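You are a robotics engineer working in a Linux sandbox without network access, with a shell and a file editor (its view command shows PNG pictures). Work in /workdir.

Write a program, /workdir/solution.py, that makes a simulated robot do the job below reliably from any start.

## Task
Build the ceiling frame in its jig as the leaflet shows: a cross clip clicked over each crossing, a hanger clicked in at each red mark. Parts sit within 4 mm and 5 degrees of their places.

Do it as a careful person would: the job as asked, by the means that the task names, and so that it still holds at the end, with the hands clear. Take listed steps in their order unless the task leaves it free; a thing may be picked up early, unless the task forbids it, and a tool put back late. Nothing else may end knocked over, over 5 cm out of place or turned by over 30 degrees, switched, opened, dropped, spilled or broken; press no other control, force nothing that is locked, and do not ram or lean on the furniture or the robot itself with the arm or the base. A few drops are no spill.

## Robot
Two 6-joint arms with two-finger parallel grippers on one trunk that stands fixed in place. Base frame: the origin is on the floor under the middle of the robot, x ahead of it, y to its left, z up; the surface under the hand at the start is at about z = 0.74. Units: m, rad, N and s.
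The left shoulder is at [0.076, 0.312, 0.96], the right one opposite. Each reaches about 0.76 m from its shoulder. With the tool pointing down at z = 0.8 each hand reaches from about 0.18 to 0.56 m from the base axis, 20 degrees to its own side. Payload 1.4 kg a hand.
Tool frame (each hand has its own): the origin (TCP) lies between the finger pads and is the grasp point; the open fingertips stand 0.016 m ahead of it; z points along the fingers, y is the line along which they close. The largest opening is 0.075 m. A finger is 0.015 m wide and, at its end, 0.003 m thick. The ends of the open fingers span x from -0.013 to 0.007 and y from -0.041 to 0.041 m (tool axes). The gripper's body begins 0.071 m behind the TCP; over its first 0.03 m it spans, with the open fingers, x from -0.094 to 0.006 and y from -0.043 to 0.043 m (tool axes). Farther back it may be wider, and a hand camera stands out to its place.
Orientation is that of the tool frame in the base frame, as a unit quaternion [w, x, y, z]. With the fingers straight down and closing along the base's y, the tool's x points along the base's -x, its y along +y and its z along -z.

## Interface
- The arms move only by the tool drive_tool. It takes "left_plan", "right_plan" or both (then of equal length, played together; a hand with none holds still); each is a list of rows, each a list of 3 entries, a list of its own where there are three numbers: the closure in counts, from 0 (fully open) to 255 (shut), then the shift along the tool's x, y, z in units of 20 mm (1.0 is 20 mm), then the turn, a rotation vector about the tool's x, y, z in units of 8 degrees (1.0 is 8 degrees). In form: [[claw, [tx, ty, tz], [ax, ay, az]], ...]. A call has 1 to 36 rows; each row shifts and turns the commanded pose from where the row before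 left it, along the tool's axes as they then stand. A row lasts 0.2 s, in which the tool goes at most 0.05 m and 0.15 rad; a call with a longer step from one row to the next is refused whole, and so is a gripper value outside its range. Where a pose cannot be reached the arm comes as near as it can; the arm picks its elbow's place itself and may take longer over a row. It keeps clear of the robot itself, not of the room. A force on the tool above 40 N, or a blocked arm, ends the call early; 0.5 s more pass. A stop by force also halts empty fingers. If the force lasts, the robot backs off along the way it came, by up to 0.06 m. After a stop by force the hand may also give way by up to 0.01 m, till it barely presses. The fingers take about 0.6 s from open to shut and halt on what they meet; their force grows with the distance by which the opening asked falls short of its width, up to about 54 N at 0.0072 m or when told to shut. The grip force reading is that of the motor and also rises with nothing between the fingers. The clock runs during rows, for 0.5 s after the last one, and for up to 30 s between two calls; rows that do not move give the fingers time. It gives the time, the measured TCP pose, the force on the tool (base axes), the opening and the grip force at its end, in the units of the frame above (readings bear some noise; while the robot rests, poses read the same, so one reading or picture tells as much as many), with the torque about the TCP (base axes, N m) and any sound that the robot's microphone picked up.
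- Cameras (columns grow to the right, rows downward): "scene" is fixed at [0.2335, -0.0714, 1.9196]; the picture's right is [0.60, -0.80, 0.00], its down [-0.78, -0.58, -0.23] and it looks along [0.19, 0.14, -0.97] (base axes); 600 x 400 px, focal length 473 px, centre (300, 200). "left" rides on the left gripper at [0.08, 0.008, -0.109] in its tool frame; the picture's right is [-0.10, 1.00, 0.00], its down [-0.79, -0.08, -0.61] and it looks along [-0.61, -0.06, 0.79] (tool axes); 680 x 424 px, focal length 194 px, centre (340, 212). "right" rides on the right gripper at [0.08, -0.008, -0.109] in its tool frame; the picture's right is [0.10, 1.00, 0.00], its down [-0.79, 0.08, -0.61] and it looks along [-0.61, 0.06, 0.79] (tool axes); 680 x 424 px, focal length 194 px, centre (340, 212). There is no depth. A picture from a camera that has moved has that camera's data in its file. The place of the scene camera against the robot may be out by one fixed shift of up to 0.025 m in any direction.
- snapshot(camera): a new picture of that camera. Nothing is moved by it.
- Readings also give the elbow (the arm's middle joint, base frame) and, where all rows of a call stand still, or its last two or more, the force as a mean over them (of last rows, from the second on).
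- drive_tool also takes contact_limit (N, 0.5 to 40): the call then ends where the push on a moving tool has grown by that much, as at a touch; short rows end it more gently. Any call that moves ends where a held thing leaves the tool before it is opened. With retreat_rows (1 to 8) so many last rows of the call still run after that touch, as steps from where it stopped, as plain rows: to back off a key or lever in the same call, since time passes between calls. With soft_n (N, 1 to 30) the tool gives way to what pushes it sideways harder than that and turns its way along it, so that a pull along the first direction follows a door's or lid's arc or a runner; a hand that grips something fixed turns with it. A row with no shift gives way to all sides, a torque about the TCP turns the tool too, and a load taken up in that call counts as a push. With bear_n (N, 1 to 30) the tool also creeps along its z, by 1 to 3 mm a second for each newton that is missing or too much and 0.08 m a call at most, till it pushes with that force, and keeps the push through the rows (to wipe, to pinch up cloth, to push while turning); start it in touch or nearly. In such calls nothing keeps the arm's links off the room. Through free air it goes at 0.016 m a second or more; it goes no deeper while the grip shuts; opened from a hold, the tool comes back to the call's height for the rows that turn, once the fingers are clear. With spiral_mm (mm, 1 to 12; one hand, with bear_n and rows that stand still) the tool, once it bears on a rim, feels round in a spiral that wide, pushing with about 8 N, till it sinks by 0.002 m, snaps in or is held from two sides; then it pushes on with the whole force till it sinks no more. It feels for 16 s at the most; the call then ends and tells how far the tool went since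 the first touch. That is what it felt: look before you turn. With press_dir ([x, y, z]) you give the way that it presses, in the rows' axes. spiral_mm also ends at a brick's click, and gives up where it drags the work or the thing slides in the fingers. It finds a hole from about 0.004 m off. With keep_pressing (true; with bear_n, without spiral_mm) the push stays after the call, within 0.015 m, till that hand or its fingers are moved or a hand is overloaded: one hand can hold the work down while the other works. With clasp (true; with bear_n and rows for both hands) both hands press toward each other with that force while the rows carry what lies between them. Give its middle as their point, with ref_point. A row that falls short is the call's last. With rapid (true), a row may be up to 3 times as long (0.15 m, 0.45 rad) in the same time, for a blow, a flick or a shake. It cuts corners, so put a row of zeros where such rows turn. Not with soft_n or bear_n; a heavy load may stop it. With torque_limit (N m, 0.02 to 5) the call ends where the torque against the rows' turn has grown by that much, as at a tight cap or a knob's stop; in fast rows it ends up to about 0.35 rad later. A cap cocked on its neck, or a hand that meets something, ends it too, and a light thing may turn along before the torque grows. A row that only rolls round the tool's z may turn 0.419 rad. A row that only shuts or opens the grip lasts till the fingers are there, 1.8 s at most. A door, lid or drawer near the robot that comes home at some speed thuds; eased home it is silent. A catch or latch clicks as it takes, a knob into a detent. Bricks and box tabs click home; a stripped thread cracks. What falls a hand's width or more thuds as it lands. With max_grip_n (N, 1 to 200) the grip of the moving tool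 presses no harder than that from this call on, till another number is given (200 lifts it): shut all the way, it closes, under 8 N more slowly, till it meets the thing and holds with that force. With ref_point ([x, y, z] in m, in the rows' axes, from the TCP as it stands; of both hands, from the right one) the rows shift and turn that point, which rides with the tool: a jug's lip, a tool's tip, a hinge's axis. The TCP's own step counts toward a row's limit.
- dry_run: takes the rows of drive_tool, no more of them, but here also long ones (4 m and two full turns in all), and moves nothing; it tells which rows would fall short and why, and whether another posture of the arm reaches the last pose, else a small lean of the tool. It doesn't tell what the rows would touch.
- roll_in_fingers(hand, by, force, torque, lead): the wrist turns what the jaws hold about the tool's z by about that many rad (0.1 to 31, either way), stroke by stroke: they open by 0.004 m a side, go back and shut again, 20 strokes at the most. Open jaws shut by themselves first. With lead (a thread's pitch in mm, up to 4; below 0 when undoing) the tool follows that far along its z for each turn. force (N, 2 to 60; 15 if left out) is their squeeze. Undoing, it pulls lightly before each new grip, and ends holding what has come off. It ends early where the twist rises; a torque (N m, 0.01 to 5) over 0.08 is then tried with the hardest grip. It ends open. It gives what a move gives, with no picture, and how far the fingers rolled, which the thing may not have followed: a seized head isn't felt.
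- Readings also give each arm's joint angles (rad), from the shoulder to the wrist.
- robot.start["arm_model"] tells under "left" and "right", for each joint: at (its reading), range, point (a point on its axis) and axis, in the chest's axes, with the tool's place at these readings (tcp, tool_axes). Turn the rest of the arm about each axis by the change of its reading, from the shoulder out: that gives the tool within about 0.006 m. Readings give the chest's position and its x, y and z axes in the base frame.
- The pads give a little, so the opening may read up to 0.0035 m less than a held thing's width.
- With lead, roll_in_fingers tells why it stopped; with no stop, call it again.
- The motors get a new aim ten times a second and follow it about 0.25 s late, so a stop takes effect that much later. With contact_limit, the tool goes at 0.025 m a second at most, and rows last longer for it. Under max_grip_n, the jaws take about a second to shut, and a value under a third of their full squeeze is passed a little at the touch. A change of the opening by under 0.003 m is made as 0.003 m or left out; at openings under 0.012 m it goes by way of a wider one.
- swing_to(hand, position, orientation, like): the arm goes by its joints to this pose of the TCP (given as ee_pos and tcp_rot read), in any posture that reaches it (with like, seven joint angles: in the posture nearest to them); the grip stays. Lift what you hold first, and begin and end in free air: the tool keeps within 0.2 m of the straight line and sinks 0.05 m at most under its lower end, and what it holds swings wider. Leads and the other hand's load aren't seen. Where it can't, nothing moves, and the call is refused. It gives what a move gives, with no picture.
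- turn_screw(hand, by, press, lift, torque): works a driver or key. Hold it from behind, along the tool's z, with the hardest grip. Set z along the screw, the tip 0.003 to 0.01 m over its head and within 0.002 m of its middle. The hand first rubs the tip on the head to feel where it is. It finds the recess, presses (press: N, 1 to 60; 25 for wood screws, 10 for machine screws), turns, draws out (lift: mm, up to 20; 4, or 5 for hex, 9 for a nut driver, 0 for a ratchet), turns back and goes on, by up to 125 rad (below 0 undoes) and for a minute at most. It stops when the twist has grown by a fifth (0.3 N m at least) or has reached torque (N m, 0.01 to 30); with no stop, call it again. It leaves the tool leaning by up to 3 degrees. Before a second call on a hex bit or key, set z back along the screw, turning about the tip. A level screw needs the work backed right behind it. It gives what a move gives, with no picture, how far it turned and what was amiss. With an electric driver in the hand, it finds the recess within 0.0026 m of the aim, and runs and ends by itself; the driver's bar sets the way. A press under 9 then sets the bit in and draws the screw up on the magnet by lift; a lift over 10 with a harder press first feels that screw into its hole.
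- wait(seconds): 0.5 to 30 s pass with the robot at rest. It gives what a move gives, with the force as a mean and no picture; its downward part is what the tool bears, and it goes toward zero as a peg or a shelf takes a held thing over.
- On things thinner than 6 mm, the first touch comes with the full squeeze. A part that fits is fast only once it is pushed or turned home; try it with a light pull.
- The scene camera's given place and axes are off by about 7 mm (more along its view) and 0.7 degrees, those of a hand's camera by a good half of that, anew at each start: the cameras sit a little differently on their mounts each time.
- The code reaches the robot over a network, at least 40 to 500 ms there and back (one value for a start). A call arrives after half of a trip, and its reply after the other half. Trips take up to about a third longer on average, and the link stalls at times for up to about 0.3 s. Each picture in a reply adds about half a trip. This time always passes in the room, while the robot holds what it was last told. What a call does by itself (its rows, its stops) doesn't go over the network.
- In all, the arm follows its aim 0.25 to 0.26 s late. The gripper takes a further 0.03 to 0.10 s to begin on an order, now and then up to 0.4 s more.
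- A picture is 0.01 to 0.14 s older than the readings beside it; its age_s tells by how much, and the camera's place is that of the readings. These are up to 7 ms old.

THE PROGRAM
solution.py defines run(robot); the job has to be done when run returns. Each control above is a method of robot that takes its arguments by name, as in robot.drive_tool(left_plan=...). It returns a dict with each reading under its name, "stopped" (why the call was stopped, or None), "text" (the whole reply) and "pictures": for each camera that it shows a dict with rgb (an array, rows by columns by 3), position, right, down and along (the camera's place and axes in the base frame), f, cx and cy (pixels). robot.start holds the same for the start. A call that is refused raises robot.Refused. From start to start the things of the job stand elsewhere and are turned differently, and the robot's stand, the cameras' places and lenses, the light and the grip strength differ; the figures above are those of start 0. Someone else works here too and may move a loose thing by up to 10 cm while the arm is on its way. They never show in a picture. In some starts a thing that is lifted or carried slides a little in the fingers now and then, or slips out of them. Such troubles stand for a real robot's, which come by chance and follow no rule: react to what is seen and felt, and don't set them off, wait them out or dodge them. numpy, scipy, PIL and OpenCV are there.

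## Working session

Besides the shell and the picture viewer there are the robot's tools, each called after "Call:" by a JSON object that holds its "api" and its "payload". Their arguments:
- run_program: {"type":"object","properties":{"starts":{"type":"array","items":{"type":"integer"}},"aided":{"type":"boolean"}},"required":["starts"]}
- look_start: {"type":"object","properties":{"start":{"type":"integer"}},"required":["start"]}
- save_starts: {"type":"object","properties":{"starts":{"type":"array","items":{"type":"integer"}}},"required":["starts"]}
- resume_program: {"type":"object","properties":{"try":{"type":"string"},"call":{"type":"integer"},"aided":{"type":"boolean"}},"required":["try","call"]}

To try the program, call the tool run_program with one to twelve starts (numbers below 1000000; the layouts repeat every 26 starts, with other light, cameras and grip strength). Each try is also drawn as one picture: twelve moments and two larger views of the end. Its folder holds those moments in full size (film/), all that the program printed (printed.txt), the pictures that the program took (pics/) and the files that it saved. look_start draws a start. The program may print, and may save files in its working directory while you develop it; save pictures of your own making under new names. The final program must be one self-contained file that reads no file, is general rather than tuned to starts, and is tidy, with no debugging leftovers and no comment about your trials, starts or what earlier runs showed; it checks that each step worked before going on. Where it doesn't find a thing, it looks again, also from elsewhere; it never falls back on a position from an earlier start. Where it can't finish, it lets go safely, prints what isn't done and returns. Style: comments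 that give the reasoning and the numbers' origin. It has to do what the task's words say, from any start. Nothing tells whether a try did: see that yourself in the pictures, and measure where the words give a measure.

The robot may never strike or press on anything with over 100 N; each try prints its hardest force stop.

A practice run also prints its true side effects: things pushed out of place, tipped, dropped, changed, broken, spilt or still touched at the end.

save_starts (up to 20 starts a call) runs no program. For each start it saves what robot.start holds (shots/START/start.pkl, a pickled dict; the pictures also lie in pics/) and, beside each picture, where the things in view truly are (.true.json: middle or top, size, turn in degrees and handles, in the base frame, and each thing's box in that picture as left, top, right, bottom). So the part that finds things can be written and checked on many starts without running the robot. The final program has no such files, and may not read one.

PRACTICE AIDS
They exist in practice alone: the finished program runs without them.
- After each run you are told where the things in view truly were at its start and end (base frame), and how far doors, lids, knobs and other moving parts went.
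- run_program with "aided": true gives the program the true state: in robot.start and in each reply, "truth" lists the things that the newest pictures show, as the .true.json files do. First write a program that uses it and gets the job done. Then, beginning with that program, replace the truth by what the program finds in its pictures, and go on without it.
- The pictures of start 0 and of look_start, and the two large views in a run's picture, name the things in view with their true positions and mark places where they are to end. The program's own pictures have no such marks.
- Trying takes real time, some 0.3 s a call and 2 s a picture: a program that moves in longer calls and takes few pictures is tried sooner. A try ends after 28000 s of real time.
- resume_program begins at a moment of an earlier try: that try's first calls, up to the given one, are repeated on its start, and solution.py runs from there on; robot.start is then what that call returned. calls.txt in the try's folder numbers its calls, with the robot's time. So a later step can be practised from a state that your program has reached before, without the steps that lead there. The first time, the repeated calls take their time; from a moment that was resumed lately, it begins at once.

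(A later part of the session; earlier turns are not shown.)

```bash
cd /workdir && cat src/c_vision.py
```

```text
# ---------------------------------------------------------------------------------------------
# Vision: a known shape is laid over the edges in a picture.
# ---------------------------------------------------------------------------------------------

class Picture:
    """A hand camera's picture, with the best known pose of the camera and the tool."""
    BINS = 12                     # edge directions that are told apart
    GRADES = 1500                 # colours are kept as small integers, to save memory

    def __init__(self, shot, tool, mount, opening, doubt=None):
        rgb, self.f = shot["rgb"], shot["f"]
        self.rgb = rgb  #DEV
        self.centre = np.array([shot["cx"], shot["cy"]]) - 0.5
        self.size = np.array(rgb.shape[1::-1])
        self.tool, self.mount, self.opening, self.tool_doubt = tool, mount, opening, doubt
        self.sighted = False      # whether the jig has confirmed that pose
        # Logarithms make an edge equally strong in light and in shade.
        g = np.log(rgb.astype(np.float32) + 20)
        colour = cv2.GaussianBlur(np.dstack([
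            g.mean(2), 2 * (g[..., 0] - g[..., 2]), 2 * g[..., 1] - g[..., 0] - g[..., 2]]), (0, 0), 0.7)
        self.colour = np.rint(colour * self.GRADES).astype(np.int16)
        self.edge_distance = self.measure_edges(colour)
        self.glare = cv2.erode(cv2.medianBlur(rgb.min(2), 3), np.ones((3, 3))) > 240
        outline = carry(inv(mount), BODY_OUTLINE)
        outline = np.rint(self.centre + self.f * outline[:, :2] / outline[:, 2:]).astype(np.int32)
        self.body = cv2.fillPoly(np.zeros(rgb.shape[:2], np.uint8), [outline], 1) > 0

    @property
    def camera(self):
        return self.tool @ self.mount

    def doubt(self, T):
        """How uncertain this view of a thing at T is."""
        return levered(self.tool_doubt, T[:3, 3] - self.tool[:3, 3])

    def measure_edges(self, colour):
        """For each direction, every pixel's distance (in quarters) from the nearest edge that runs that way."""
        gx, gy = (cv2.Sobel(colour, cv2.CV_32F, i, 1 - i, scale=1 / 8) for i in (1, 0))
        xx, yy, xy = (gx * gx).sum(2), (gy * gy).sum(2), (gx * gy).sum(2)
        angle = 0.5 * np.arctan2(2 * xy, xx - yy)
        strength = np.sqrt((xx + yy + np.hypot(xx - yy, 2 * xy)) / 2)
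        # Most pixels lie on plain surfaces, so a low percentile tells the camera's grain.
        faint = max(0.025, 3 * float(np.percentile(strength, 30)))
        dx, dy = ((1000 * strength * f(angle)).astype(np.int16) for f in (np.cos, np.sin))
        edge = cv2.Canny(dx, dy, 1000 * faint, 1500 * faint, L2gradient=True) > 0
        maps = []
        for k in range(self.BINS):
            fits = edge & (np.abs(np.sin(angle - k * math.pi / self.BINS)) < math.sin(15 * DEG))
            distance = cv2.distanceTransform((~fits).astype(np.uint8), cv2.DIST_L2, 3)
            maps.append((4 * np.minimum(distance, 63.75)).astype(np.uint8))
        return np.array(maps)

    def project(self, P):
        """Pixels of world points, and whether they are in the frame and beside the gripper's body."""
        Q = carry(inv(self.camera), P)
        uv = self.centre + self.f * Q[..., :2] / np.maximum(Q[..., 2:], 1e-3)
        inside = (Q[..., 2] > 0.02) & (uv > 4).all(-1) & (uv < self.size - 5).all(-1)
        return uv, inside & ~self.lookup(self.body, uv)

    def lookup(self, mask, uv):
        u, v = np.moveaxis(np.clip(np.rint(uv), 0, self.size - 1).astype(int), -1, 0)
        return mask[v, u]

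    def behind_fingers(self, P):
        eye, P = self.mount[:3, 3], carry(inv(self.tool), P)
        hidden = np.zeros(len(P), bool)
        for side in (1, -1):
            flip, pad = np.array([1, side, 1]), np.array([0, self.opening / 2, 0])
            start, ray = eye * flip - pad, (P - eye) * flip
            for planes in FINGER_PLANES:
                rate = ray @ planes[:, :3].T + 1e-12
                t = -(planes[:, :3] @ start + planes[:, 3]) / rate
                enter = np.where(rate < 0, t, 0).max(1)
                hidden |= enter < np.minimum(np.where(rate > 0, t, 1).min(1), 1)
        return hidden

    def shows(self, P, bodies):
        """Which world points are in view; bodies are (shape, pose) pairs that may hide them."""
        seen = self.project(P)[1]
        seen[seen] = ~self.behind_fingers(P[seen])
        for shape, T in bodies:
            back = inv(T)
            seen[seen] = ~shape.hides((back @ self.camera)[:3, 3], carry(back, P[seen]))
        return seen

    def rate(self, P, D, poses, tolerance):
        """Quick match (0 to 1) of edge points P with directions D, for a whole stack of poses."""
        out, worth = [], (1 / (1 + (np.arange(256) / (4 * tolerance)) ** 2) ** 2).astype(np.float32)
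        for chunk in np.array_split((inv(self.camera) @ poses).astype(np.float32), 1 + len(poses) // 2000):
            x, y, z = np.moveaxis(chunk[:, :3, :3] @ P.T.astype(np.float32) + chunk[:, :3, 3:], 1, 0)
            a, b, c = np.moveaxis(chunk[:, :3, :3] @ D.T.astype(np.float32), 1, 0)
            z = np.maximum(z, 1e-3)
            u, v = (np.rint(self.f * w / z + o).astype(np.int32) for w, o in zip((x, y), self.centre))
            k = np.rint(np.arctan2(x * c - a * z, b * z - y * c) * (self.BINS / math.pi)).astype(np.int32)
            inside = (u >= 0) & (v >= 0) & (u < self.size[0]) & (v < self.size[1])
            d = self.edge_distance[k % self.BINS, v * inside, u * inside]
            out.append(np.where(inside, worth[d], 0.2).mean(1))
        return np.concatenate(out)

    def offsets(self, P, D, window):
        """For world edge points: how many pixels beside each the picture has an edge, how far that
        can be trusted, how well it matches, and how the offset changes as the point moves."""
        R = self.camera[:3, :3]
        Q, D = carry(inv(self.camera), P), D @ R
        ray = Q[:, :2] / Q[:, 2:]
        along = D[:, :2] - ray * D[:, 2:]
        along /= norm(along)[:, None] + 1e-12
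        normal = along[:, ::-1] * (-1, 1)
        slope = np.c_[normal, -(normal * ray).sum(1)] * (self.f / Q[:, 2:]) @ R.T
        reach = max(3, round(2.5 * window))
        steps = np.arange(-reach - 1, reach + 1.1, 0.5)
        line = (self.centre + self.f * ray)[:, None] + steps[:, None] * normal[:, None]
        colour = sum(cv2.remap(self.colour, (line + o * along[:, None]).astype(np.float32), None,
                               cv2.INTER_LINEAR, borderMode=cv2.BORDER_REPLICATE) for o in (-1.2, 0, 1.2))
        g = norm(np.subtract(colour[:, 2:], colour[:, :-2], dtype=np.float32)) / (3 * self.GRADES)
        before, here, after = g[:, :-2], g[:, 1:-1], g[:, 2:]
        peak = (here >= before) & (here > after)
        place = steps[2:-2] + peak * 0.25 * (before - after) / np.minimum(before - 2 * here + after, -1e-9)
        weight = peak * here ** 2 / (here ** 2 + 0.04 ** 2) * np.exp(-0.5 * (place / window) ** 2)
        total = weight.sum(1)
        # Where bare metal shines white, no edge can show: it gets the benefit of the doubt.
        quality = np.maximum(weight.max(1), 0.6 * self.lookup(self.glare, self.centre + self.f * ray))
        return (weight * place).sum(1) / (total + 1e-9), total / (total + 0.15), quality, slope


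class Match:
    """A fitted pose. score: share of the visible edges that are there; seen: share of all edges
    that are visible; odd: distance from the expected pose in standard deviations."""

    def __init__(self, T, score=0.0, seen=0.0, odd=0.0, covariance=None):
        self.pose, self.score, self.seen, self.odd, self.covariance = T, score, seen, odd, covariance


def visible_edges(pic, shape, T, others):
    if isinstance(shape, Fingers):
        return shape.points, shape.directions
    seen = pic.shows(carry(T, shape.points), [(shape, T), *others])
    return shape.points[seen], shape.directions[seen]


def refine(pic, shape, T, expected, doubt, others, windows=(2.5, 1.5, 1.0)):
    """Gauss-Newton fit of a pose to the edges near it; doubt is the spread() about expected."""
    prior = np.linalg.inv(doubt)
    for window in windows:
        P, D = visible_edges(pic, shape, T, others)
        if len(P) < 20:
            return Match(T)
        for _ in range(3):
            arm = P @ T[:3, :3].T
            offset, trust, quality, slope = pic.offsets(arm + T[:3, 3], D @ T[:3, :3].T, window)
            J = np.c_[slope, np.cross(arm, slope)]
            H = J.T @ (J * trust[:, None]) + prior
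            T = nudge(T, np.linalg.solve(H, J.T @ (trust * offset) + prior @ gap(expected, T)))
    off = gap(T, expected)
    return Match(T, quality.mean(), len(P) / len(shape.points), math.sqrt(off @ prior @ off), np.linalg.inv(H))


def locate(pic, shape, expected, doubt, others=(), tries=1500, keep=4):
    """Finds a shape near its expected pose. Thin parts have many parallel edges, and a fit locks
    on the wrong one as readily as on the right one, so it starts from the best of many guesses."""
    P, D = visible_edges(pic, shape, expected, others)
    if len(P) < 20:
        return Match(expected)
    some = RNG.permutation(len(P))[:150]
    scale = np.linalg.cholesky(doubt).T
    guesses = RNG.normal(size=(tries, 6)) * 1.3
    for tolerance, scatter in ((5, 0.4), (3, 0.15), (2, 0)):
        rating = pic.rate(P[some], D[some], nudge(expected, guesses @ scale), tolerance)
        guesses = guesses[np.argsort(0.002 * norm(guesses) ** 2 - rating)]
        if scatter:
            guesses = np.repeat(guesses[:tries // 25], 15, 0)
            guesses += RNG.normal(size=guesses.shape) * scatter
    starts, outlines = [expected], [pic.project(carry(expected, P[some]))[0]]
    for T in nudge(expected, guesses[:200] @ scale):
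        outline = pic.project(carry(T, P[some]))[0]
        if len(starts) <= keep and norm(np.array(outlines) - outline).mean(1).min() > 2:
            starts.append(T)
            outlines.append(outline)
    matches = [refine(pic, shape, T, expected, doubt, others) for T in starts]
    return max(matches, key=lambda m: m.score - 0.002 * m.odd ** 2)


def distinct(poses, rating, count, apart, turned):
    """The best-rated poses that differ from each other by a distance or by an angle."""
    chosen = []
    for T in poses[np.argsort(-rating)[:60 * count]]:
        if all(norm(T[:3, 3] - S[:3, 3]) > apart or np.trace(T[:3, :3].T @ S[:3, :3]) < 1 + 2 * math.cos(turned)
               for S in chosen):
            chosen.append(T)
            if len(chosen) == count:
                break
    return chosen


def grid(xs, ys, yaws, z=TABLE):
    x, y, yaw = (a.ravel() for a in np.meshgrid(xs, ys, yaws))
    return pose(np.c_[x, y, np.full_like(x, z)], about(2, yaw))


def find_jig(pic):
    """The jig, seen by an arm whose readings may still be out by 10 mm and 6 degrees."""
    places = grid(np.arange(0.26, 0.58, 0.008), np.arange(-0.2, 0.28, 0.008), np.arange(-18, 19, 3) * DEG)
    tops = np.nonzero(JIG.points[:, 2] > 20 * MM)[0]
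    some = RNG.permutation(tops)[:120]
    rating = pic.rate(JIG.points[some], JIG.directions[some], places, 5)
    matches = []
    for T in distinct(places, rating, 8, 0.02, 5 * DEG):
        # The error of tilt turns the jig about the point of the table that the camera looks at.
        for _ in range(2):
            match = locate(pic, JIG, T, spread(6, 2), keep=2)
            T = match.pose
        matches.append(match)
    return max(matches, key=lambda m: m.score * min(1, m.seen / 0.3))
```

```bash
cd /workdir && cat src/d_arm.py src/e_room.py
```

```text
# ---------------------------------------------------------------------------------------------
# An arm. Lengths and limits are those of robot.start["arm_model"]. The joints are counted as
# azimuth, shoulder, elbow, wrist pitch, wrist yaw (0 when straight) and roll.
# ---------------------------------------------------------------------------------------------

UPPER, FORE, FORE_OFFSET, WRIST = 0.264, 0.245, 0.06, 0.0739
TCP_FROM_WRIST = np.array([0.044, 0, 0.1664])
LOWEST = np.array([-2.2, -1.0, 0.3, -1.536, -1.536, -2.06])   # below 0.3 the elbow is straight
HIGHEST = np.array([2.2, 2.06, 3.05, 1.536, 1.536, 2.06])
# Room kept to the limits: for the readings' error, and at the elbow for control near full reach.
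RESERVE = np.array([0, 0.1, 0.3, 0.12, 0.12, 0.12])
# Each joint is a spring towards its aim (N m / rad, from the force read while pressing on a top).
STIFFNESS = np.array([80, 80, 80, 10, 10, 10])
# Friction holds a joint 3 to 10 mrad behind its aim. A run-up, always from the same side and from
# above, makes that lag the same each time: the hand then lands within about 0.6 mm.
RUN_UP = np.outer([1, 1, 0.66, 0.33, 0], [-14, -30, -25, 25, -16, -16]) * 1e-3


def chain(q):
    """Tool pose, and a point and the axis of each joint, from the foot of the shoulder."""
    q = np.moveaxis(np.asarray(q, float), -1, 0)
    base = about(2, q[0])
    upper, fore, link = (base @ about(1, a) for a in np.cumsum(q[1:4], 0))
    shoulder = base[..., 0] * 0.02
    elbow = shoulder + upper[..., 2] * UPPER
    bend = elbow + fore[..., 2] * FORE - fore[..., 0] * FORE_OFFSET
    wrist = bend + link[..., 2] * WRIST
    R = link @ about(0, q[4]) @ about(2, q[5])
    points = np.stack([0 * shoulder, shoulder, elbow, bend, wrist, wrist], -2)
    axes = np.stack([base[..., 2], *[base[..., 1]] * 3, link[..., 0], R[..., 2]], -2)
    return pose(wrist + R @ TCP_FROM_WRIST, R), points, axes


def unchain(T):
    """Joint angles (elbow up) for tool poses. Out of reach, the elbow comes out straight."""
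    R = T[..., :3, :3]
    wrist = T[..., :3, 3] - R @ TCP_FROM_WRIST
    azimuth = np.arctan2(wrist[..., 1], wrist[..., 0])
    A = about(2, -azimuth) @ R
    lean = np.arctan2(A[..., 0, 2], A[..., 2, 2]) % (2 * math.pi)
    yaw = -np.arcsin(np.clip(A[..., 1, 2], -1, 1))
    roll = np.arctan2(A[..., 1, 0], A[..., 1, 1])
    r = norm(wrist[..., :2]) - 0.02 - WRIST * np.sin(lean)
    z = wrist[..., 2] - WRIST * np.cos(lean)
    fore = math.hypot(FORE, FORE_OFFSET)
    fold = np.arccos(np.clip((r * r + z * z - UPPER ** 2 - fore ** 2) / (2 * UPPER * fore), -1, 1))
    shoulder = np.arctan2(r, z) - np.arctan2(fore * np.sin(fold), UPPER + fore * np.cos(fold))
    elbow = fold + math.atan2(FORE_OFFSET, FORE)
    return np.stack([azimuth, shoulder, elbow, lean - shoulder - elbow, yaw, roll], -1)


def within_limits(q, reserve=1.0):
    return ((q > LOWEST + reserve * RESERVE) & (q < HIGHEST - reserve * RESERVE)).all(-1)


class Trouble(Exception):
    """A step did not go as planned."""


class Arm:
    """Moves one hand and knows where it truly is.

    The readings are out by some degrees. Every sight of the jig tells the true pose of the hand,
    and a model of the errors is fitted to these: a shift of the arm's foot, an offset and a sag
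    at each joint, and an offset of the tool."""
    PRIOR = np.r_[np.array([20, 20, 2]) * MM, np.full(6, 2.5 * DEG), np.array([0.01, 3, 3, 5, 5, 5]) * DEG,
                  np.full(3, 1 * MM), np.full(3, 0.3 * DEG)]
    FLOOR = spread(0.8, 0.2)      # what the model does not explain

    def __init__(self, link, hand):
        self.link, self.hand = link, hand
        self.side = 1 if hand == "left" else -1
        self.foot = np.array([0.06, 0.3 * self.side, 0.96])
        # The camera's place on the hand as the task gives it, until the fingers tell it better.
        axes = np.array([[-0.0974 * self.side, -0.7873, -0.6089], [0.9952, -0.077 * self.side, -0.0597 * self.side],
                         [0, -0.6118, 0.791]])
        self.mount = pose((0.08, 0.008 * self.side, -0.1095), rot(rotvec(axes)))
        self.errors, self.errors_doubt = np.zeros(len(self.PRIOR)), np.diag(self.PRIOR ** 2)
        self.sightings = []
        self.trim = np.eye(4)         # what the latest sight of the jig adds to the model, hereabouts
        self.claw = 0
        self.aim = self.read_joints   # the readings that the joints are expected to come to

    # -- readings --

    def reading(self, name):
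        return self.link.state[f"{self.hand}_{name}"]

    @property
    def opening(self):
        return self.reading("opening")

    @property
    def read_joints(self):
        w, x, y, z = self.reading("tcp_rot")
        return unchain(pose(self.reading("ee_pos") - self.foot, Rotation.from_quat([x, y, z, w]).as_matrix()))

    @property
    def joints(self):
        return self.read_joints + self.bend(self.read_joints, self.errors)

    @property
    def tool(self):
        return self.forward(self.joints)

    # -- the model --

    @staticmethod
    def bend(q, errors):
        """True minus read joint angles. The sag goes with the lever that the hand's weight has."""
        T, points, axes = chain(q)
        weight = T[..., None, :3, 3] + (T[..., :3, :3] @ (-0.03, 0, -0.11))[..., None, :]
        return errors[3:9] + errors[9:15] * (np.cross(weight - points, -UP) * axes).sum(-1)

    @property
    def true_foot(self):
        return self.foot + self.errors[:3]

    def model(self, q, errors):
        return pose(self.foot + errors[:3]) @ chain(q)[0] @ nudge(np.eye(4), errors[15:])

    def forward(self, q):
        return self.trim @ self.model(q, self.errors)

    def backward(self, T):
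        return unchain(pose(-self.true_foot) @ inv(self.trim) @ T @ inv(nudge(np.eye(4), self.errors[15:])))

    def predict(self, read):
        """True tool poses for joint readings, and how they change with the model's numbers."""
        T, *moved = (self.model(read + self.bend(read, e), e)
                     for e in [self.errors, *(self.errors + 1e-5 * np.eye(len(self.errors)))])
        return T, np.stack([gap(M, T) for M in moved], -1) / 1e-5

    def doubt(self, read):
        J = self.predict(read)[1]
        return J @ self.errors_doubt @ J.T + self.FLOOR

    def learn(self, true_tool, covariance):
        """Takes in a sighting of the present pose; it replaces an earlier one from much the same."""
        here = self.read_joints
        self.sightings = [s for s in self.sightings if np.abs(s[0] - here).max() > 0.12]
        self.sightings.append((here, true_tool, np.linalg.inv(np.linalg.cholesky(covariance + self.FLOOR))))
        read, seen, whiten = map(np.array, zip(*self.sightings))
        for turn in range(4):
            T, J = self.predict(read)
            miss, J = (whiten @ gap(seen, T)[..., None])[..., 0], whiten @ J
            trust = 1 / np.sqrt(1 + (norm(miss) / 6) ** 2) if turn else np.ones(len(miss))
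            miss, J = (miss * trust[:, None]).ravel(), np.concatenate(J * trust[:, None, None])
            self.errors_doubt = np.linalg.inv(J.T @ J + np.diag(self.PRIOR ** -2))
            self.errors = self.errors + self.errors_doubt @ (J.T @ miss - self.errors / self.PRIOR ** 2)
        self.trim = true_tool @ inv(self.predict(here)[0])

    # -- moving --

    def send(self, steps, **options):
        """Plays rows, given as 4 x 4 steps in the tool frame."""
        rows = [[self.claw, (S[:3, 3] / 0.02).tolist(), (rotvec(S[:3, :3]) / (8 * DEG)).tolist()] for S in steps]
        for k in range(0, len(rows), 36):
            stopped = self.link.drive({f"{self.hand}_plan": rows[k:k + 36], **options})
            if stopped:
                self.aim = self.read_joints
                raise Trouble(stopped)

    def play(self, aims):
        """Aims the joints at these readings, one in each row."""
        T = chain(np.array([self.aim, *aims]))[0]
        self.send(inv(T[:-1]) @ T[1:])
        self.aim = aims[-1]

    def as_read(self, q):
        return q - self.bend(q - self.bend(q, self.errors), self.errors)

    def paced(self, aims, stride):
        """Rows along a finely spaced path of aims, within the limits of a row."""
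        aims = np.array([self.aim, *np.clip(aims, LOWEST + 0.03, HIGHEST - 0.03)])
        T = chain(aims)[0]
        steps = gap(T[1:], T[:-1])
        effort = np.maximum(norm(steps[:, :3]) / stride, norm(steps[:, 3:]) / 0.14)
        clock = np.r_[0, np.cumsum(np.maximum(effort, np.abs(np.diff(aims, axis=0)).max(1) / 0.2) + 1e-9)]
        marks = np.linspace(0, clock[-1], math.ceil(clock[-1]) + 1)
        if len(marks) > 3:        # half-length rows at both ends soften the start and the stop
            marks = np.sort(np.r_[marks, marks[1] / 2, marks[-1] - marks[1] / 2])
        return np.stack([np.interp(marks[1:], clock, joint) for joint in aims.T], -1)

    def follow(self, path, stride=0.04, run_up=False):
        """Goes along a finely spaced path of true joint angles. What the hand is still off after
        a run-up comes from its weight, and is made up for from there on."""
        aims = self.paced(self.as_read(path), stride)
        self.play(np.r_[aims, aims[-1] + RUN_UP] if run_up else aims)
        if run_up:
            self.aim = self.read_joints

    def line(self, goal, stride=0.02, run_up=False):
        """Goes straight to a true tool pose."""
        start = self.forward(self.aim + self.bend(self.aim, self.errors))
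        self.follow(self.backward(nudge(start, np.outer(np.linspace(0, 1, 9)[1:], gap(goal, start)))), stride, run_up)

    def settle(self, goal, tolerance=1 * MM, tries=2):
        """Height counts half: it is the least repeatable, and the least important."""
        for _ in range(tries):
            self.line(goal, run_up=True)
            miss = gap(goal, self.tool)
            if norm(miss[:3] * (1, 1, 0.5)) < tolerance and norm(miss[3:]) * 0.12 < tolerance:
                break

    def arrive(self, goal):
        """Goes straight to a pose from a settled one. Gives how far it stays short along the fingers."""
        for aim in range(2):
            start = self.forward(self.aim + self.bend(self.aim, self.errors))
            short = (inv(self.tool) @ goal)[2, 3]
            if not aim or 1.5 * MM < short < 6 * MM:
                self.line(start @ pose(short * UP) if aim else goal, 0.01)
        return (inv(self.tool) @ goal)[2, 3]

    def bearing(self, tools, spot, force):
        """Aims that make the hand, held at these poses, push with a force at a spot (tool frame).

        Aiming the hand beyond what it touches would tilt it and drag it outward by a centimetre.
        Instead each joint's spring is wound up by just the torque that this force puts on it."""
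        read = self.as_read(self.backward(tools))
        T, points, axes = chain(read)
        torque = (np.cross(carry(T, spot[None]) - points, np.asarray(force)[..., None, :]) * axes).sum(-1)
        return read + torque / STIFFNESS

    def set_opening(self, width, **options):
        self.claw = int(np.clip(round(255 * (1 - width / 0.075)), 0, 255))
        self.send([np.eye(4)], **options)

    def look(self):
        return Picture(self.link.snapshot(self.hand), self.tool, self.mount, self.opening, self.doubt(self.read_joints))


class Link:
    """The robot's calls, with the latest readings and the sounds heard."""

    def __init__(self, robot):
        self.robot, self.state = robot, robot.start
        self.snapped = False

    def drive(self, arguments):
        try:
            self.state = self.robot.drive_tool(**arguments)
        except self.robot.Refused as refusal:
            return str(refusal)
        self.snapped |= "snap" in self.state["text"]
        return self.state["stopped"]

    def snapshot(self, camera):
        return self.robot.snapshot(camera=camera)["pictures"][camera]


# ---------------------------------------------------------------------------------------------
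# Keeping clear: the hand is a cloud of balls, everything else is boxes.
# ---------------------------------------------------------------------------------------------

def finger_balls():
    """(x, y, z, radius) in mm, row by row up the finger; higher balls include a margin."""
    balls = []
    for z, back, front, radius in ((14.3, -2, 1, 1.5), (11, -6, 5, 1.5), (7, -10.5, 5, 1.5), (2, -14, 5, 1.8),
                                   (-4, -18, 4.5, 2.3), (-10, -22, 4, 3), (-17, -25, 3, 4),
                                   (-26, -30, 2, 6), (-38, -40, 0, 9), (-55, -65, -3, 14)):
        count = 1 + math.ceil((front - back) / max(6, 1.8 * radius))
        balls += [(x, radius, z, radius) for x in np.linspace(back, front, count)]
    return np.array(balls)


FINGER_BALLS = finger_balls()
BODY_BALLS = np.array([*[(x, y, -90, 23) for x in (-12, -44, -76) for y in (-38, 0, 38)],
                       (-44, 0, -125, 40), (-44, 0, -166, 42),                    # motors
                       (75, -8, -129, 27), (75, 8, -129, 27),                     # camera
                       (45, 0, -128, 24), (10, 0, -130, 24)]) * MM                # its bracket
HAND_RADII = np.r_[np.tile(FINGER_BALLS[:, 3], 2) * MM, BODY_BALLS[:, 3]]


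def room(P, radii, bodies, floor=TABLE):
    """For each row of balls, the least distance from the bodies and the floor (up to 40 mm)."""
    free = np.minimum(P[..., 2] - floor - radii, 0.04)
    radii = np.broadcast_to(radii, free.shape)
    for shape, T in bodies:
        Q = carry(inv(T), P)
        near = np.maximum(shape.lo - Q, Q - shape.hi).max(-1) < radii + 0.04
        if near.any():
            free[near] = np.minimum(free[near], shape.distance(Q[near]) - radii[near])
    return free.min(-1)


def hand_balls(tools, opening):
    """Centres of the hand's balls at a row of tool poses; opening may differ by row."""
    fingers = on_fingers(FINGER_BALLS[:, :3], 0)
    fingers = fingers + np.multiply.outer(np.ones(len(tools)) * opening / 2, np.sign(fingers) * (0, 1, 0))
    return np.concatenate([carry(tools, fingers), carry(tools, BODY_BALLS[:, :3])], 1)


def hand_room(arm, q, opening, bodies, floor=TABLE):
    """Clearance of hand, wrist and forearm at joint angles q (n x 6), with the other arm parked."""
    bodies = [*bodies, (PARKED_ARM, pose((0.17, -0.42 * arm.side, 1.13)))]
    joints = chain(q)[1] + arm.true_foot
    links = np.stack([joints[:, 3] + s * (joints[:, 2] - joints[:, 3]) for s in (0, 0.2, 0.4)], 1)
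    balls = np.concatenate([hand_balls(arm.forward(q), opening), links], 1)
    return room(balls, np.r_[HAND_RADII, [0.045] * 3], bodies, floor)


def find_route(arm, goal, bodies, load=None):
    """A path of joint angles to the goal angles that keeps 20 mm clear, except near its ends.

    load holds the points of a carried part, in the tool frame. The lowest route is preferred,
    so that a part that slips has not far to fall."""
    def clearance(q):
        floor = TABLE + 0.02      # so that it also passes over parts that someone has moved
        free = hand_room(arm, q, arm.opening, bodies, floor)
        return free if load is None else np.minimum(free, room(carry(arm.forward(q), load), 0, bodies, floor))

    def lifted(q, height):
        T = arm.forward(q)
        above = arm.backward(raised(T, height))
        if within_limits(above, 0.5):
            return above
        return q - np.eye(6)[1] * height / max(0.3, norm(T[:2, 3] - arm.foot[:2]))

    start = arm.joints
    ends = clearance(np.array([start, goal])) - 2 * MM
    heights = sorted(((a, b) for a in (0, 0.03, 0.06, 0.1, 0.15) for b in (0, 0.03, 0.06, 0.1, 0.15)), key=sum)
    options = [[lifted(start, a), lifted(goal, b)] for a, b in heights]
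    for k in range(150):
        via = lifted((start + goal) / 2, 0.12) + RNG.normal(size=6) * (0.1 + k / 300)
        options.append([lifted(start, RNG.uniform(0, 0.15)), via, lifted(goal, RNG.uniform(0, 0.15))])
    for margin, vias in [(margin, vias) for margin in (0.02, 0.008) for vias in options]:
        corners = np.array([start, *vias, goal])
        path = np.concatenate([np.linspace(a, b, 1 + math.ceil(np.abs(b - a).max() / 0.03))[1:]
                               for a, b in zip(corners, corners[1:])] + [[goal]])
        path = np.concatenate([[start], path])
        way = np.r_[0, np.cumsum(norm(np.diff(arm.forward(path)[:, :3, 3], axis=0)))]
        need = np.minimum(ends[0] + 5 * margin * way, ends[1] + 5 * margin * (way[-1] - way))
        need = np.minimum(need, margin)
        if within_limits(corners[1:-1], -0.5).all() and all(
                (clearance(path[::k]) >= need[::k]).all() for k in (5, 1)):
            return path
    return None
```

```bash
cd /workdir && cat src/f_search.py src/g_plan.py
```

```text
# ---------------------------------------------------------------------------------------------
# Searching for parts whose place is not known: many poses are tried against several pictures.
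# ---------------------------------------------------------------------------------------------

class Ground:
    """A height map of the table and of what is known to lie on it."""
    CELL, CORNER, SIZE = 2 * MM, np.array([0, -1.2]), (600, 1200)

    def __init__(self, bodies):
        self.height = np.full(self.SIZE, TABLE, np.float32)
        for body in bodies:
            self.add(*body)

    def add(self, shape, T):
        for box in shape.boxes:
            corners = carry(T, np.stack(np.meshgrid(*box.T), -1).reshape(-1, 3))
            outline = cv2.convexHull(self.cells(corners)[:, ::-1].copy())
            top = cv2.fillConvexPoly(np.zeros_like(self.height), outline, corners[:, 2].max())
            self.height = np.maximum(self.height, top)

    def taken(self, shape, T):
        """Whether something else lies where this would lie."""
        P = shape.middle + 0.8 * (shape.points - shape.middle)
        return (self.under(carry(T, P)) > TABLE + MM).mean() > 0.15

    def cells(self, P):
        return np.rint((P[..., :2] - self.CORNER) / self.CELL).astype(np.int32)

    def under(self, P):
        return self.height[tuple(np.moveaxis(np.clip(self.cells(P), 0, np.subtract(self.SIZE, 1)), -1, 0))]

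    def drop(self, shape, poses):
        """Lowers each pose until it touches, and lets it tip for as long as its middle sinks."""
        P = shape.points[::max(1, len(shape.points) // 50)] - shape.middle

        def lowered(T):
            Q = carry(T, P)
            return raised(T, (self.under(Q) - Q[..., 2]).max(1)[:, None])

        poses = lowered(poses @ pose(shape.middle))
        uneven = np.nonzero(np.ptp(self.under(carry(poses, P)), axis=1) > 0)[0]
        for angle in np.repeat([12, 6, 3, 1.5], 3) * DEG if len(uneven) else ():
            tipped = lowered(nudge(poses[uneven], RNG.normal(size=(len(uneven), 6)) * (0, 0, 0, angle, angle, 0)))
            lower = tipped[:, 2, 3] < poses[uneven, 2, 3]
            poses[uneven[lower]] = tipped[lower]
        return poses @ pose(-shape.middle)


def rate_across(pictures, shape, P, D, poses, tolerance):
    """The mean of each pose's two best ratings, among the pictures that show it from near by."""
    middles = carry(poses, shape.middle[None])[:, 0]
    ratings = np.full((len(pictures) + 2, len(poses)), 0.25)
    for rating, pic in zip(ratings, pictures):
        distance = norm(middles - pic.camera[:3, 3])
        near = np.nonzero(distance < 0.45)[0]
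        near = near[pic.shows(middles[near], [])]
        if len(near):
            # Far off, a pixel is coarse, and any pose finds edges: the tolerance shrinks to match.
            for group, scale in ((near[distance[near] < 0.32], 1), (near[distance[near] >= 0.32], 0.7)):
                if len(group):
                    rating[group] = pic.rate(P, D, poses[group], tolerance * scale)
    return np.sort(ratings, 0)[-2:].mean(0)


def propose(pictures, shape, rest, lo, hi, ground, tipping, count):
    """The likeliest poses of a shape that lies on this rest, with its middle between lo and hi."""
    from_above = ~shape.hides(inv(rest)[:3, 2] * 10, shape.points)
    order = RNG.permutation(np.nonzero(from_above)[0])
    P, D = shape.points[order], shape.directions[order]
    # One pose per 8 x 8 mm, and per turn that moves the part's ends by 10 mm.
    arm = norm((shape.hi - shape.lo) @ np.abs(rest[:2, :3].T)) / 2
    turns = math.pi if abs(rest[2, 2]) > 0.9 else 2 * math.pi
    total = int(np.prod((hi - lo) / (8 * MM)) * turns * max(arm, 0.05) / 0.01)
    poses, ratings = [], []
    for first in range(0, total, 20000):
        u = np.outer(np.arange(first, first + 20000), 1.22074408 ** -np.arange(1.0, 4)) % 1   # an even spread
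        T = pose(np.c_[lo + u[:, :2] * (hi - lo), np.full(len(u), TABLE)], about(2, u[:, 2] * turns)) @ rest
        T = ground.drop(shape, T) if tipping else T[ground.under(T[:, :3, 3]) < TABLE + MM]
        rating = rate_across(pictures, shape, P[:30], D[:30], T, 6)
        best = np.argsort(-rating)[:max(200, 3000 * 20000 // total)]
        poses.append(T[best])
        ratings.append(rating[best])
    poses, rating = np.concatenate(poses), np.concatenate(ratings)
    scatter = np.array([3 * MM, 3 * MM, tipping * 1.5 * MM, *[tipping * 2 * MM / arm] * 2, 3 * MM / arm])
    for keep, tolerance, size in ((1500, 4, 1), (500, 3, 0.5), (200, 3, 0.3)):
        # Each survivor is replaced by the best of its variants, so that no part crowds out another.
        poses = np.repeat(poses[np.argsort(-rating)[:keep]], 8, 0) @ pose(shape.middle)
        poses = nudge(poses, RNG.normal(size=(len(poses), 6)) * scatter * size) @ pose(-shape.middle)
        rating = rate_across(pictures, shape, P[:70], D[:70], poses, tolerance).reshape(-1, 8)
        poses, rating = poses[rating.argmax(1) + 8 * np.arange(len(rating))], rating.max(1)
        rating[~leading(poses, rating, shape, 3)] = 0
    return [(rating[k], poses[k]) for k in np.argsort(-rating * leading(poses, rating, shape, 1))[:count]]


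def leading(poses, rating, shape, count):
    """Marks the poses that have fewer than count better ones close by."""
    middles, axes = carry(poses, shape.middle[None])[:, 0], poses[:, :3, 0]
    close = (cdist(middles, middles) < 12 * MM) & (np.abs(axes @ axes.T) > math.cos(15 * DEG))
    return (close & (rating > rating[:, None])).sum(1) < count


def verify(pictures, shape, T, bodies, tipping):
    """Fits a proposed pose in the three pictures that show it best, and joins the results."""
    P = carry(T, shape.points[::3])
    worth = [pic.shows(P, [(shape, T), *bodies]).mean() / norm(P.mean(0) - pic.camera[:3, 3]) ** 2 for pic in pictures]
    views = [k for k in np.argsort(worth)[-3:] if worth[k] > max(0.8, 0.25 * max(worth))]
    if not views:
        return Match(T)
    doubt = spread((2.5, 2.5, 0.5 + 2 * tipping), (0.3 + 3 * tipping, 0.3 + 3 * tipping, 3))
    matches = [locate(pictures[k], shape, T, doubt + pictures[k].doubt(T), bodies, tries=300, keep=1) for k in views]
    weights = np.array([worth[k] for k in views])
    score = np.average([m.score for m in matches], weights=weights)
    weights *= [m.score ** 4 + 1e-9 for m in matches]
    return Match(nudge(T, np.average([gap(m.pose, T) for m in matches], 0, weights)), score)


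def search(pictures, shape, rests, count, lo, hi, bodies, tipping=False, least=0.6):
    """Up to count poses of a shape, with its middle between lo and hi, among the known bodies.
    With tipping, it may also lie on top of them. Real parts score about 0.8, chance about 0.45."""
    ground, found, doubtful = Ground(bodies), [], []

    def accept(match, score):
        if match.score > score and len(found) < count and (tipping or not ground.taken(shape, match.pose)):
            found.append(match.pose)
            ground.add(shape, match.pose)

    proposals = [p for rest in rests for p in propose(pictures, shape, rest, lo, hi, ground, tipping, 40)]
    for rating, T in sorted(proposals, key=lambda p: -p[0]):
        if len(found) < count and len(doubtful) < 25 and (tipping or not ground.taken(shape, T)):
            doubtful.append(verify(pictures, shape, T, bodies + [(shape, S) for S in found], tipping))
            accept(doubtful[-1], 0.85 if tipping else 0.76)
            log(f"   {shape.name} {rating:.2f} {doubtful[-1].score:.2f} {np.round(T[:3, 3], 3)} {T[2, 2]:.1f}")  #DEV
    for match in sorted(doubtful, key=lambda m: -m.score):
        accept(match, least)
    return found


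def find_leaflet(pictures, jig):
    """The leaflet stands behind the jig and faces the robot."""
    places = jig @ grid(np.arange(0.2, 0.4, 0.008), np.arange(-0.12, 0.12, 0.008), np.arange(-9, 10, 1.5) * DEG, 0)
    places = places @ LEAFLET_ON_FOOT
    return places[sum(pic.rate(LEAFLET.points[::3], LEAFLET.directions[::3], places, 4) for pic in pictures).argmax()]


# ---------------------------------------------------------------------------------------------
# Which hand takes which part how, and where it is set down in between if it needs a new grip.
# ---------------------------------------------------------------------------------------------

PAD = np.array([-1, 0, 7.5]) * MM  # the spot of the pads that is laid on a part, 8 mm from the tip
FINGERTIP = np.array([0, 0, 15.5]) * MM
LIFT = 35 * MM                     # a part is first lifted straight up by this much
REGRIP = 1.5                       # cost of setting a part down, against that of awkward grips
TWINS = pose(R=about(2, [0, math.pi]))   # every part looks the same after half a turn


def backed(tools, distance):
    """Tool poses drawn back along the fingers."""
    return tools @ pose(-np.multiply.outer(distance, UP))


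def lean(tools):
    return np.arccos(np.clip(-tools[..., 2, 2], -1, 1))


class Kind:
    """A sort of part: its shape, the ways to hold it and the ways it can lie on a flat top."""

    def __init__(self, shape, grips, rests, steepest, rims, snaps):
        """grips: (closing axis, width, spot, skew, cost). A skewed grip is not square to the part:
        it reaches farther, but serves only to fetch the part. steepest: the tool's largest lean
        at the seat. rims: (height over the seat, sideways reach in x and y, dip in x and y) of
        each narrow place on the way in, see Job.pass_rim."""
        self.shape, self.steepest, self.snaps = shape, steepest * DEG, snaps
        self.rims = [[np.multiply(value, MM) for value in rim] for rim in rims]
        self.rests = []
        for turn in np.multiply(rests, DEG):
            T = pose(-rot(turn) @ shape.middle, rot(turn))
            self.rests.append(raised(T, -carry(T, shape.points)[:, 2].min()))
        found = [(about(2, skewed * DEG) @ about(axis, turn) @ tool_axes(yaw), spot, width, skewed, cost)
                 for axis, width, spot, skewed, cost in grips
                 for yaw in ((90, -90), (0, 180))[axis] for turn in np.arange(0, 360, 7.5) * DEG]
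        R, spots, widths, skews, costs = map(np.array, zip(*found))
        grasps, widths = pose(spots * MM - R @ PAD, R), widths * MM             # tool in part frame
        own = [(shape, np.eye(4))]
        hand = hand_balls(grasps, widths + 8 * MM)
        over_table = np.array([room(carry(raised(rest, TABLE), hand), HAND_RADII, []) for rest in self.rests])
        keep = (room(hand, HAND_RADII, own, floor=-1) > 1.5 * MM) & (over_table > 1.5 * MM).any(0)
        self.grasps, self.widths, self.costs, self.square = grasps[keep], widths[keep], costs[keep], skews[keep] == 0
        self.on_rest = over_table[:, keep] > 1.5 * MM
        # How far the hand must draw back until even the shut fingers would be clear of the part.
        ways = np.arange(10, 100, 5) * MM
        touch = [room(hand_balls(backed(self.grasps, way), 0), HAND_RADII, own, floor=-1) < 2 * MM for way in ways]
        self.depths = (ways[:, None] * touch).max(0) + 5 * MM

    def lying(self, T):
        """The pose T made to lie squarely on the table or the jig's plate, if it does so within 5 mm."""
        shape = self.shape
        for rest in [rest @ turn for rest in self.rests for turn in TWINS]:
            tilt = np.cross(T[:3, :3] @ rest[2, :3], UP)
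            level = nudge(T @ pose(shape.middle), np.r_[0, 0, 0, tilt]) @ pose(-shape.middle)
            for top in (TABLE, TABLE + PLATE * MM):
                level = raised(level, top - carry(level, shape.points)[:, 2].min())
                if level[2, :3] @ rest[2, :3] > 0.999 and norm(carry(level - T, shape.points)).max() < 5 * MM:
                    return level
        return None


def channel_kind(shape):
    grips = [(1, 47, (x, 0, 11.5), 0, (x / 70) ** 2) for x in range(-100, 101, 20)]
    return Kind(shape, grips, [(0, 0, 0)], 45, [(10, (3, 3), (4, 3))], snaps=False)


SHORTS, LONGS = channel_kind(SHORT), channel_kind(LONG)
# Only its ends tell where along a short channel the fingers are. The gripper's body hides the far
# one; the one under the camera is in the picture if it is less than 0.1 m from the fingers.
SHORTS.costs += 1.5 * (SHORT.hi[0] - SHORTS.grasps[:, 0, 3] * np.sign(SHORTS.grasps[:, 0, 0]) > 0.09)
# A clip goes on over the long channel's lips first, and then between those of the short one.
CLIPS = Kind(CLIP, [(0, 52, (0, 0, 21), 0, 0), (1, 36, (0, 0, 26.5), 0, 0.2),
                    *[(0, 52, (0, y, z), 0, 1) for y, z in ((9, 15), (-9, 15), (0, 9))],
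                    *[(1, 36, (x, 0, 16), 0, 1) for x in (-23, 23)],
                    *[(0, 57, (0, 0, 21), a, 0.8) for a in (-15, 15)], *[(1, 42, (0, 0, 26.5), a, 0.8) for a in (-15, 15)]],
             [(0, 0, 0), (90, 0, 0), (0, 90, 0), (180, 0, 0)], 35,
             [(27.7, (2.5, 0), (-3, 0)), (9.7, (0, 2.5), (0, 2.5))], snaps=True)
# A hanger is held by its stem. Lying, it rests on the edge of its foot and on the stem's end.
# It goes in between the lips first, and then between the two tabs on the channel's floor.
HANGERS = Kind(HANGER, [(axis, width, (o * axis, o * (1 - axis), z), 0, abs(o) / 30 + (z - 55) ** 2 / 4000)
                        for axis, width in ((0, 14), (1, 12)) for o in (-3, 0, 3) for z in (45, 60, 75, 90)],
               [(0, 0, 0), (0, 96, 0), (98, 0, 0)], 25,
               [(16.7, (0, 2.5), (0, 2.5)), (5, (2.5, 0), (2, 0))], snaps=True)


class Part:
    def __init__(self, kind, T):
        self.kind = kind
        self.seat = None          # the seat that it has been put in
        self.tried = np.zeros((2, len(kind.grasps)))   # by arm: extra cost of grasps like those used before
        self.lay(T)

    def lay(self, T):
        """Takes T as the pose, made level if the part lies on a flat top."""
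        level = None if self.seat is not None else self.kind.lying(T)
        self.pose, self.level = (T, False) if level is None else (level, True)

    @property
    def body(self):
        return self.kind.shape, self.pose

    @property
    def middle(self):
        return carry(self.pose, self.kind.shape.middle[None])[0]


def strain(arm, tools, reserve=1.0):
    """How awkward tool poses are for an arm; infinite if it can't take them."""
    q = arm.backward(tools)
    cost = (lean(tools) / (60 * DEG)) ** 2 + 4 * np.maximum(1.0 - q[..., 2], 0) ** 2
    cost += np.maximum(np.abs(q[..., 5]) - 1.5, 0) + np.maximum(np.abs(q[..., 3:5]).max(-1) - 1.1, 0)
    return np.where(within_limits(q, reserve) & (lean(tools) < 91 * DEG), cost, np.inf)


def hold_costs(arm, tools, widths, depths, bodies, reserve=1.0):
    """The same, given that the open hand must fit in, draw back and lift among these bodies."""
    cost = strain(arm, tools, reserve)
    widths, depths = np.broadcast_to(widths, cost.shape), np.broadcast_to(depths, cost.shape)
    for stop in (tools, raised(tools, LIFT), backed(tools, depths / 2), backed(tools, depths + 10 * MM)):
        ok = np.isfinite(cost)
        if ok.any():
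            q = arm.backward(stop[ok])
            free = hand_room(arm, q, widths[ok] + 8 * MM, bodies)
            fits = within_limits(q, reserve / 2) & (free > (2 * reserve - 1) * 1.5 * MM)
            cost[ok] += np.where(fits, np.maximum(1 - free / (3.5 * MM), 0) * 0.3, np.inf)
    return cost


def seat_costs(arm, kind, seats, grasps, widths, depths, bodies, reserve=1.0):
    """For each grasp, the cost of the best seat and that seat's pose."""
    poses = np.array([S @ turn for S in seats for turn in TWINS])
    slant = lean(poses[:, None] @ grasps)
    cost = np.full(slant.shape, np.inf)
    for k, S in enumerate(poses):
        ok = slant[k] < kind.steepest + (1 - reserve) * 10 * DEG
        cost[k, ok] = hold_costs(arm, S @ grasps[ok], widths[ok], depths[ok], bodies, reserve)
    cost += (slant / kind.steepest) ** 2
    return cost.min(0), poses[cost.argmin(0)]


class Plan:
    """The cheapest way to get one part of a kind into one of some seats.

    Every grasp of every arm has a cost to go: that of seating the part with it, or of setting
    the part down somewhere and going on from there with a new grasp, up to three times."""

    def __init__(self, arms, jig, kind, seats, bodies):
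        self.arms, self.jig, self.kind, self.seats, self.bodies = arms, jig, kind, seats, bodies
        self.finish = np.array([seat_costs(arm, kind, seats, kind.grasps, kind.widths, kind.depths, bodies)[0]
                                for arm in arms]) + np.where(kind.square, 0, np.inf)
        self.places = None

    def picks(self, T, bodies):
        """Per arm and grasp, the cost of taking a part that lies at T."""
        kind = self.kind
        return np.array([hold_costs(arm, T @ kind.grasps, kind.widths, kind.depths, bodies) for arm in self.arms])

    def find_places(self):
        """Draws free places on the table and on the jig's plate. Their costs leave out the
        neighbours until a place comes into question."""
        kind, count = self.kind, 4000
        rest = RNG.integers(-len(kind.rests), min(3, len(kind.rests)), count).clip(0)
        # The table's near edge lies 0.17 m before the jig's middle.
        xy = RNG.uniform((-0.13, -0.5), (0.25, 0.5), (count, 2))
        z = (np.abs(xy) < JIG.hi[:2]).all(1) * PLATE * MM
        places = self.jig @ pose(np.c_[xy, z], about(2, RNG.uniform(0, 2 * math.pi, count))) @ np.array(kind.rests)[rest]
        P = carry(places, kind.shape.points[::max(1, len(kind.shape.points) // 60)])
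        free = room(P, 0, [(RAILS if shape is JIG else shape, T) for shape, T in self.bodies], floor=-1)
        ok = np.nonzero((free > 15 * MM) & (carry(inv(self.jig), P)[..., 0].min(1) > -0.15))[0][:700]
        self.places, self.tops, self.checked = places[ok], TABLE + z[ok], np.zeros(len(ok), bool)
        self.tolls = REGRIP + 0.5 * (1 - free[ok] / 0.04)
        self.holds = np.full((len(ok), *self.finish.shape), np.inf, np.float32)
        for k, usable in enumerate(kind.on_rest[rest[ok]]):
            self.holds[k][:, usable] = [strain(arm, self.places[k] @ kind.grasps[usable]) for arm in self.arms]

    def solve(self, first):
        """first(to_go, onward) gives a cost and the place where its way first stops, if it does.
        The places on that way are checked, until the best way has only checked ones."""
        if self.places is None:
            self.find_places()
        for _ in range(80):
            to_go = self.finish + self.kind.costs
            for _ in range(3):
                onward = (self.holds + to_go.astype(np.float32)).min((1, 2)) + self.tolls
                via = self.holds + onward[:, None, None].astype(np.float32)
                to_go = np.minimum(self.finish, via.min(0)) + self.kind.costs
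            result, k = first(to_go, onward, via)
            for _ in range(3):
                if k is None or not self.checked[k]:
                    break
                arm, grasp = np.unravel_index((self.holds[k] + to_go).argmin(), to_go.shape)
                k = self.next_place(via, arm, grasp)
            if k is None or self.checked[k]:
                return result
            self.holds[k] = np.maximum(self.holds[k], self.picks(self.places[k], self.bodies))
            self.checked[k] = True
        return None

    def next_place(self, via, arm, grasp):
        k = via[:, arm, grasp].argmin()
        return k if via[k, arm, grasp] < self.finish[arm, grasp] else None

    def choose(self, parts, bodies_without):
        """The part to take next, with the indices of the arm and the grasp; None if there is none."""
        starts = np.array([self.picks(part.pose, bodies_without(part)) + part.tried for part in parts])

        def first(to_go, onward=None, via=None):
            total = starts + to_go
            part, arm, grasp = np.unravel_index(total.argmin(), total.shape)
            if np.isinf(total.min()):
                return None, None
            return (parts[part], arm, grasp), None if via is None else self.next_place(via, arm, grasp)

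        direct = self.finish + self.kind.costs
        return first(direct)[0] if (starts + direct).min() < REGRIP + 1 else self.solve(first)

    def destination(self, arm, grasp, index, may_seat=True):
        """Where a part goes that is held much as with the kind's grasp of this index: its pose
        there, and whether that is a seat. None if there is no such place."""
        kind, one = self.kind, slice(index, index + 1)
        (cost,), (seat,) = seat_costs(arm, kind, self.seats, grasp[None], kind.widths[one], kind.depths[one], self.bodies, 0.5)
        cost += 0 if may_seat and kind.square[index] else np.inf
        if cost < REGRIP + 1:
            return seat, True
        if self.places is None:
            self.find_places()
        # If the part has slid so that the fingers stand out under it, it is let go from that much higher.
        places = np.concatenate([self.places @ turn for turn in TWINS])
        tips = (carry(places @ grasp, on_fingers(FINGER_BALLS[:, :3], kind.widths[index] + 8 * MM))[..., 2]
                - HAND_RADII[:-len(BODY_BALLS)]).min(1)
        fall = np.maximum(np.tile(self.tops, 2) + 1.5 * MM - tips, 0)
        places[:, 2, 3] += fall
        puts = hold_costs(arm, places @ grasp, kind.widths[one], kind.depths[one], self.bodies, 0.7) + fall / (2 * MM)

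        def first(to_go, onward, via):
            total = puts + np.tile(np.minimum(onward, 30), 2)   # a dead end is still better than none
            k = total.argmin()
            if total[k] < cost:
                return (places[k], False), k % len(onward)
            return (seat, True) if np.isfinite(cost) else None, None

        return self.solve(first)


def plan_rake(arms, part, bodies):
    """For a part that no grasp reaches: an arm, and where its shut fingertips press on the part
    and where they draw it to. Leaning far over on its side, the hand reaches 0.1 m farther."""
    shape, T = part.body
    # The tips go on the highest surface over the part's middle.
    plumb = part.middle + np.outer(np.arange(60, -20, -0.5) * MM, UP)
    spot = plumb[np.argmax((shape.distance(carry(inv(T), plumb)) < 0.5 * MM) | (plumb[:, 2] < TABLE))]
    yaw, pitch, roll = (a.ravel() for a in np.meshgrid(np.arange(-90, 91, 15), np.arange(0, 71, 10), (-90, -45, 0, 45, 90)))
    tools = pose(spot, tool_axes(yaw, pitch) @ about(2, roll * DEG)) @ pose(-FINGERTIP)
    for _ in range(8):            # in a channel, a leaning finger comes to rest on the lip instead
        clear = room(hand_balls(raised(tools, 3 * MM), 0), HAND_RADII, [part.body], floor=-1) > 0
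        tools[~clear, 2, 3] += 3 * MM
    angle, length = (a.ravel() for a in np.meshgrid(np.arange(0, 360, 10) * DEG, np.arange(0.04, 0.17, 0.02)))
    pulls = about(2, angle)[..., 0] * length[:, None]
    P = carry(T, shape.points[::max(1, len(shape.points) // 40)])
    free = np.min([room(P + share * pulls[:, None], 0, bodies, floor=-1) for share in np.linspace(0.25, 1, 7)], 0)
    best = (np.inf, None)
    for arm in arms:
        start = np.where(clear, hold_costs(arm, tools, -8 * MM, 10 * MM, bodies, 0.6), np.inf)
        left = norm((spot + pulls - arm.true_foot)[:, :2])
        for k in np.argsort(left + (free < 12 * MM))[:12] if np.isfinite(start).any() else ():
            if free[k] > 4 * MM and left[k] < norm((spot - arm.true_foot)[:2]) - 0.02:
                cost = start + 30 * left[k] + sum(hold_costs(arm, pose(share * pulls[k]) @ tools, -8 * MM, 10 * MM, bodies, 0.6)
                                                  for share in (0.5, 1)) / 4
                if cost.min() < best[0]:
                    best = (cost.min(), (arm, tools[cost.argmin()], pulls[k]))
    return best[1]


def seat_at(x, y, z, yaw):
    return pose(np.array([x, y, z]) * MM, about(2, yaw * DEG))


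# The leaflet's steps 2 to 6, with the seats in the jig's frame. The far hangers go in first:
# standing, they would be in the hand's way.
STEPS = [(SHORTS, [seat_at(0, y, PLATE, 0) for y in (-PITCH, 0, PITCH)]),
         (LONGS, [seat_at(x, 0, PLATE + 18, 90) for x in (-GAUGE, GAUGE)]),
         *[(CLIPS, [seat_at(x, y, PLATE + 36 - 27.7, 0) for y in (-PITCH, 0, PITCH)]) for x in (-GAUGE, GAUGE)],
         *[(HANGERS, [seat_at(x, y, PLATE + 19.3, 90) for y in (-MARK, MARK)]) for x in (GAUGE, -GAUGE)]]
```

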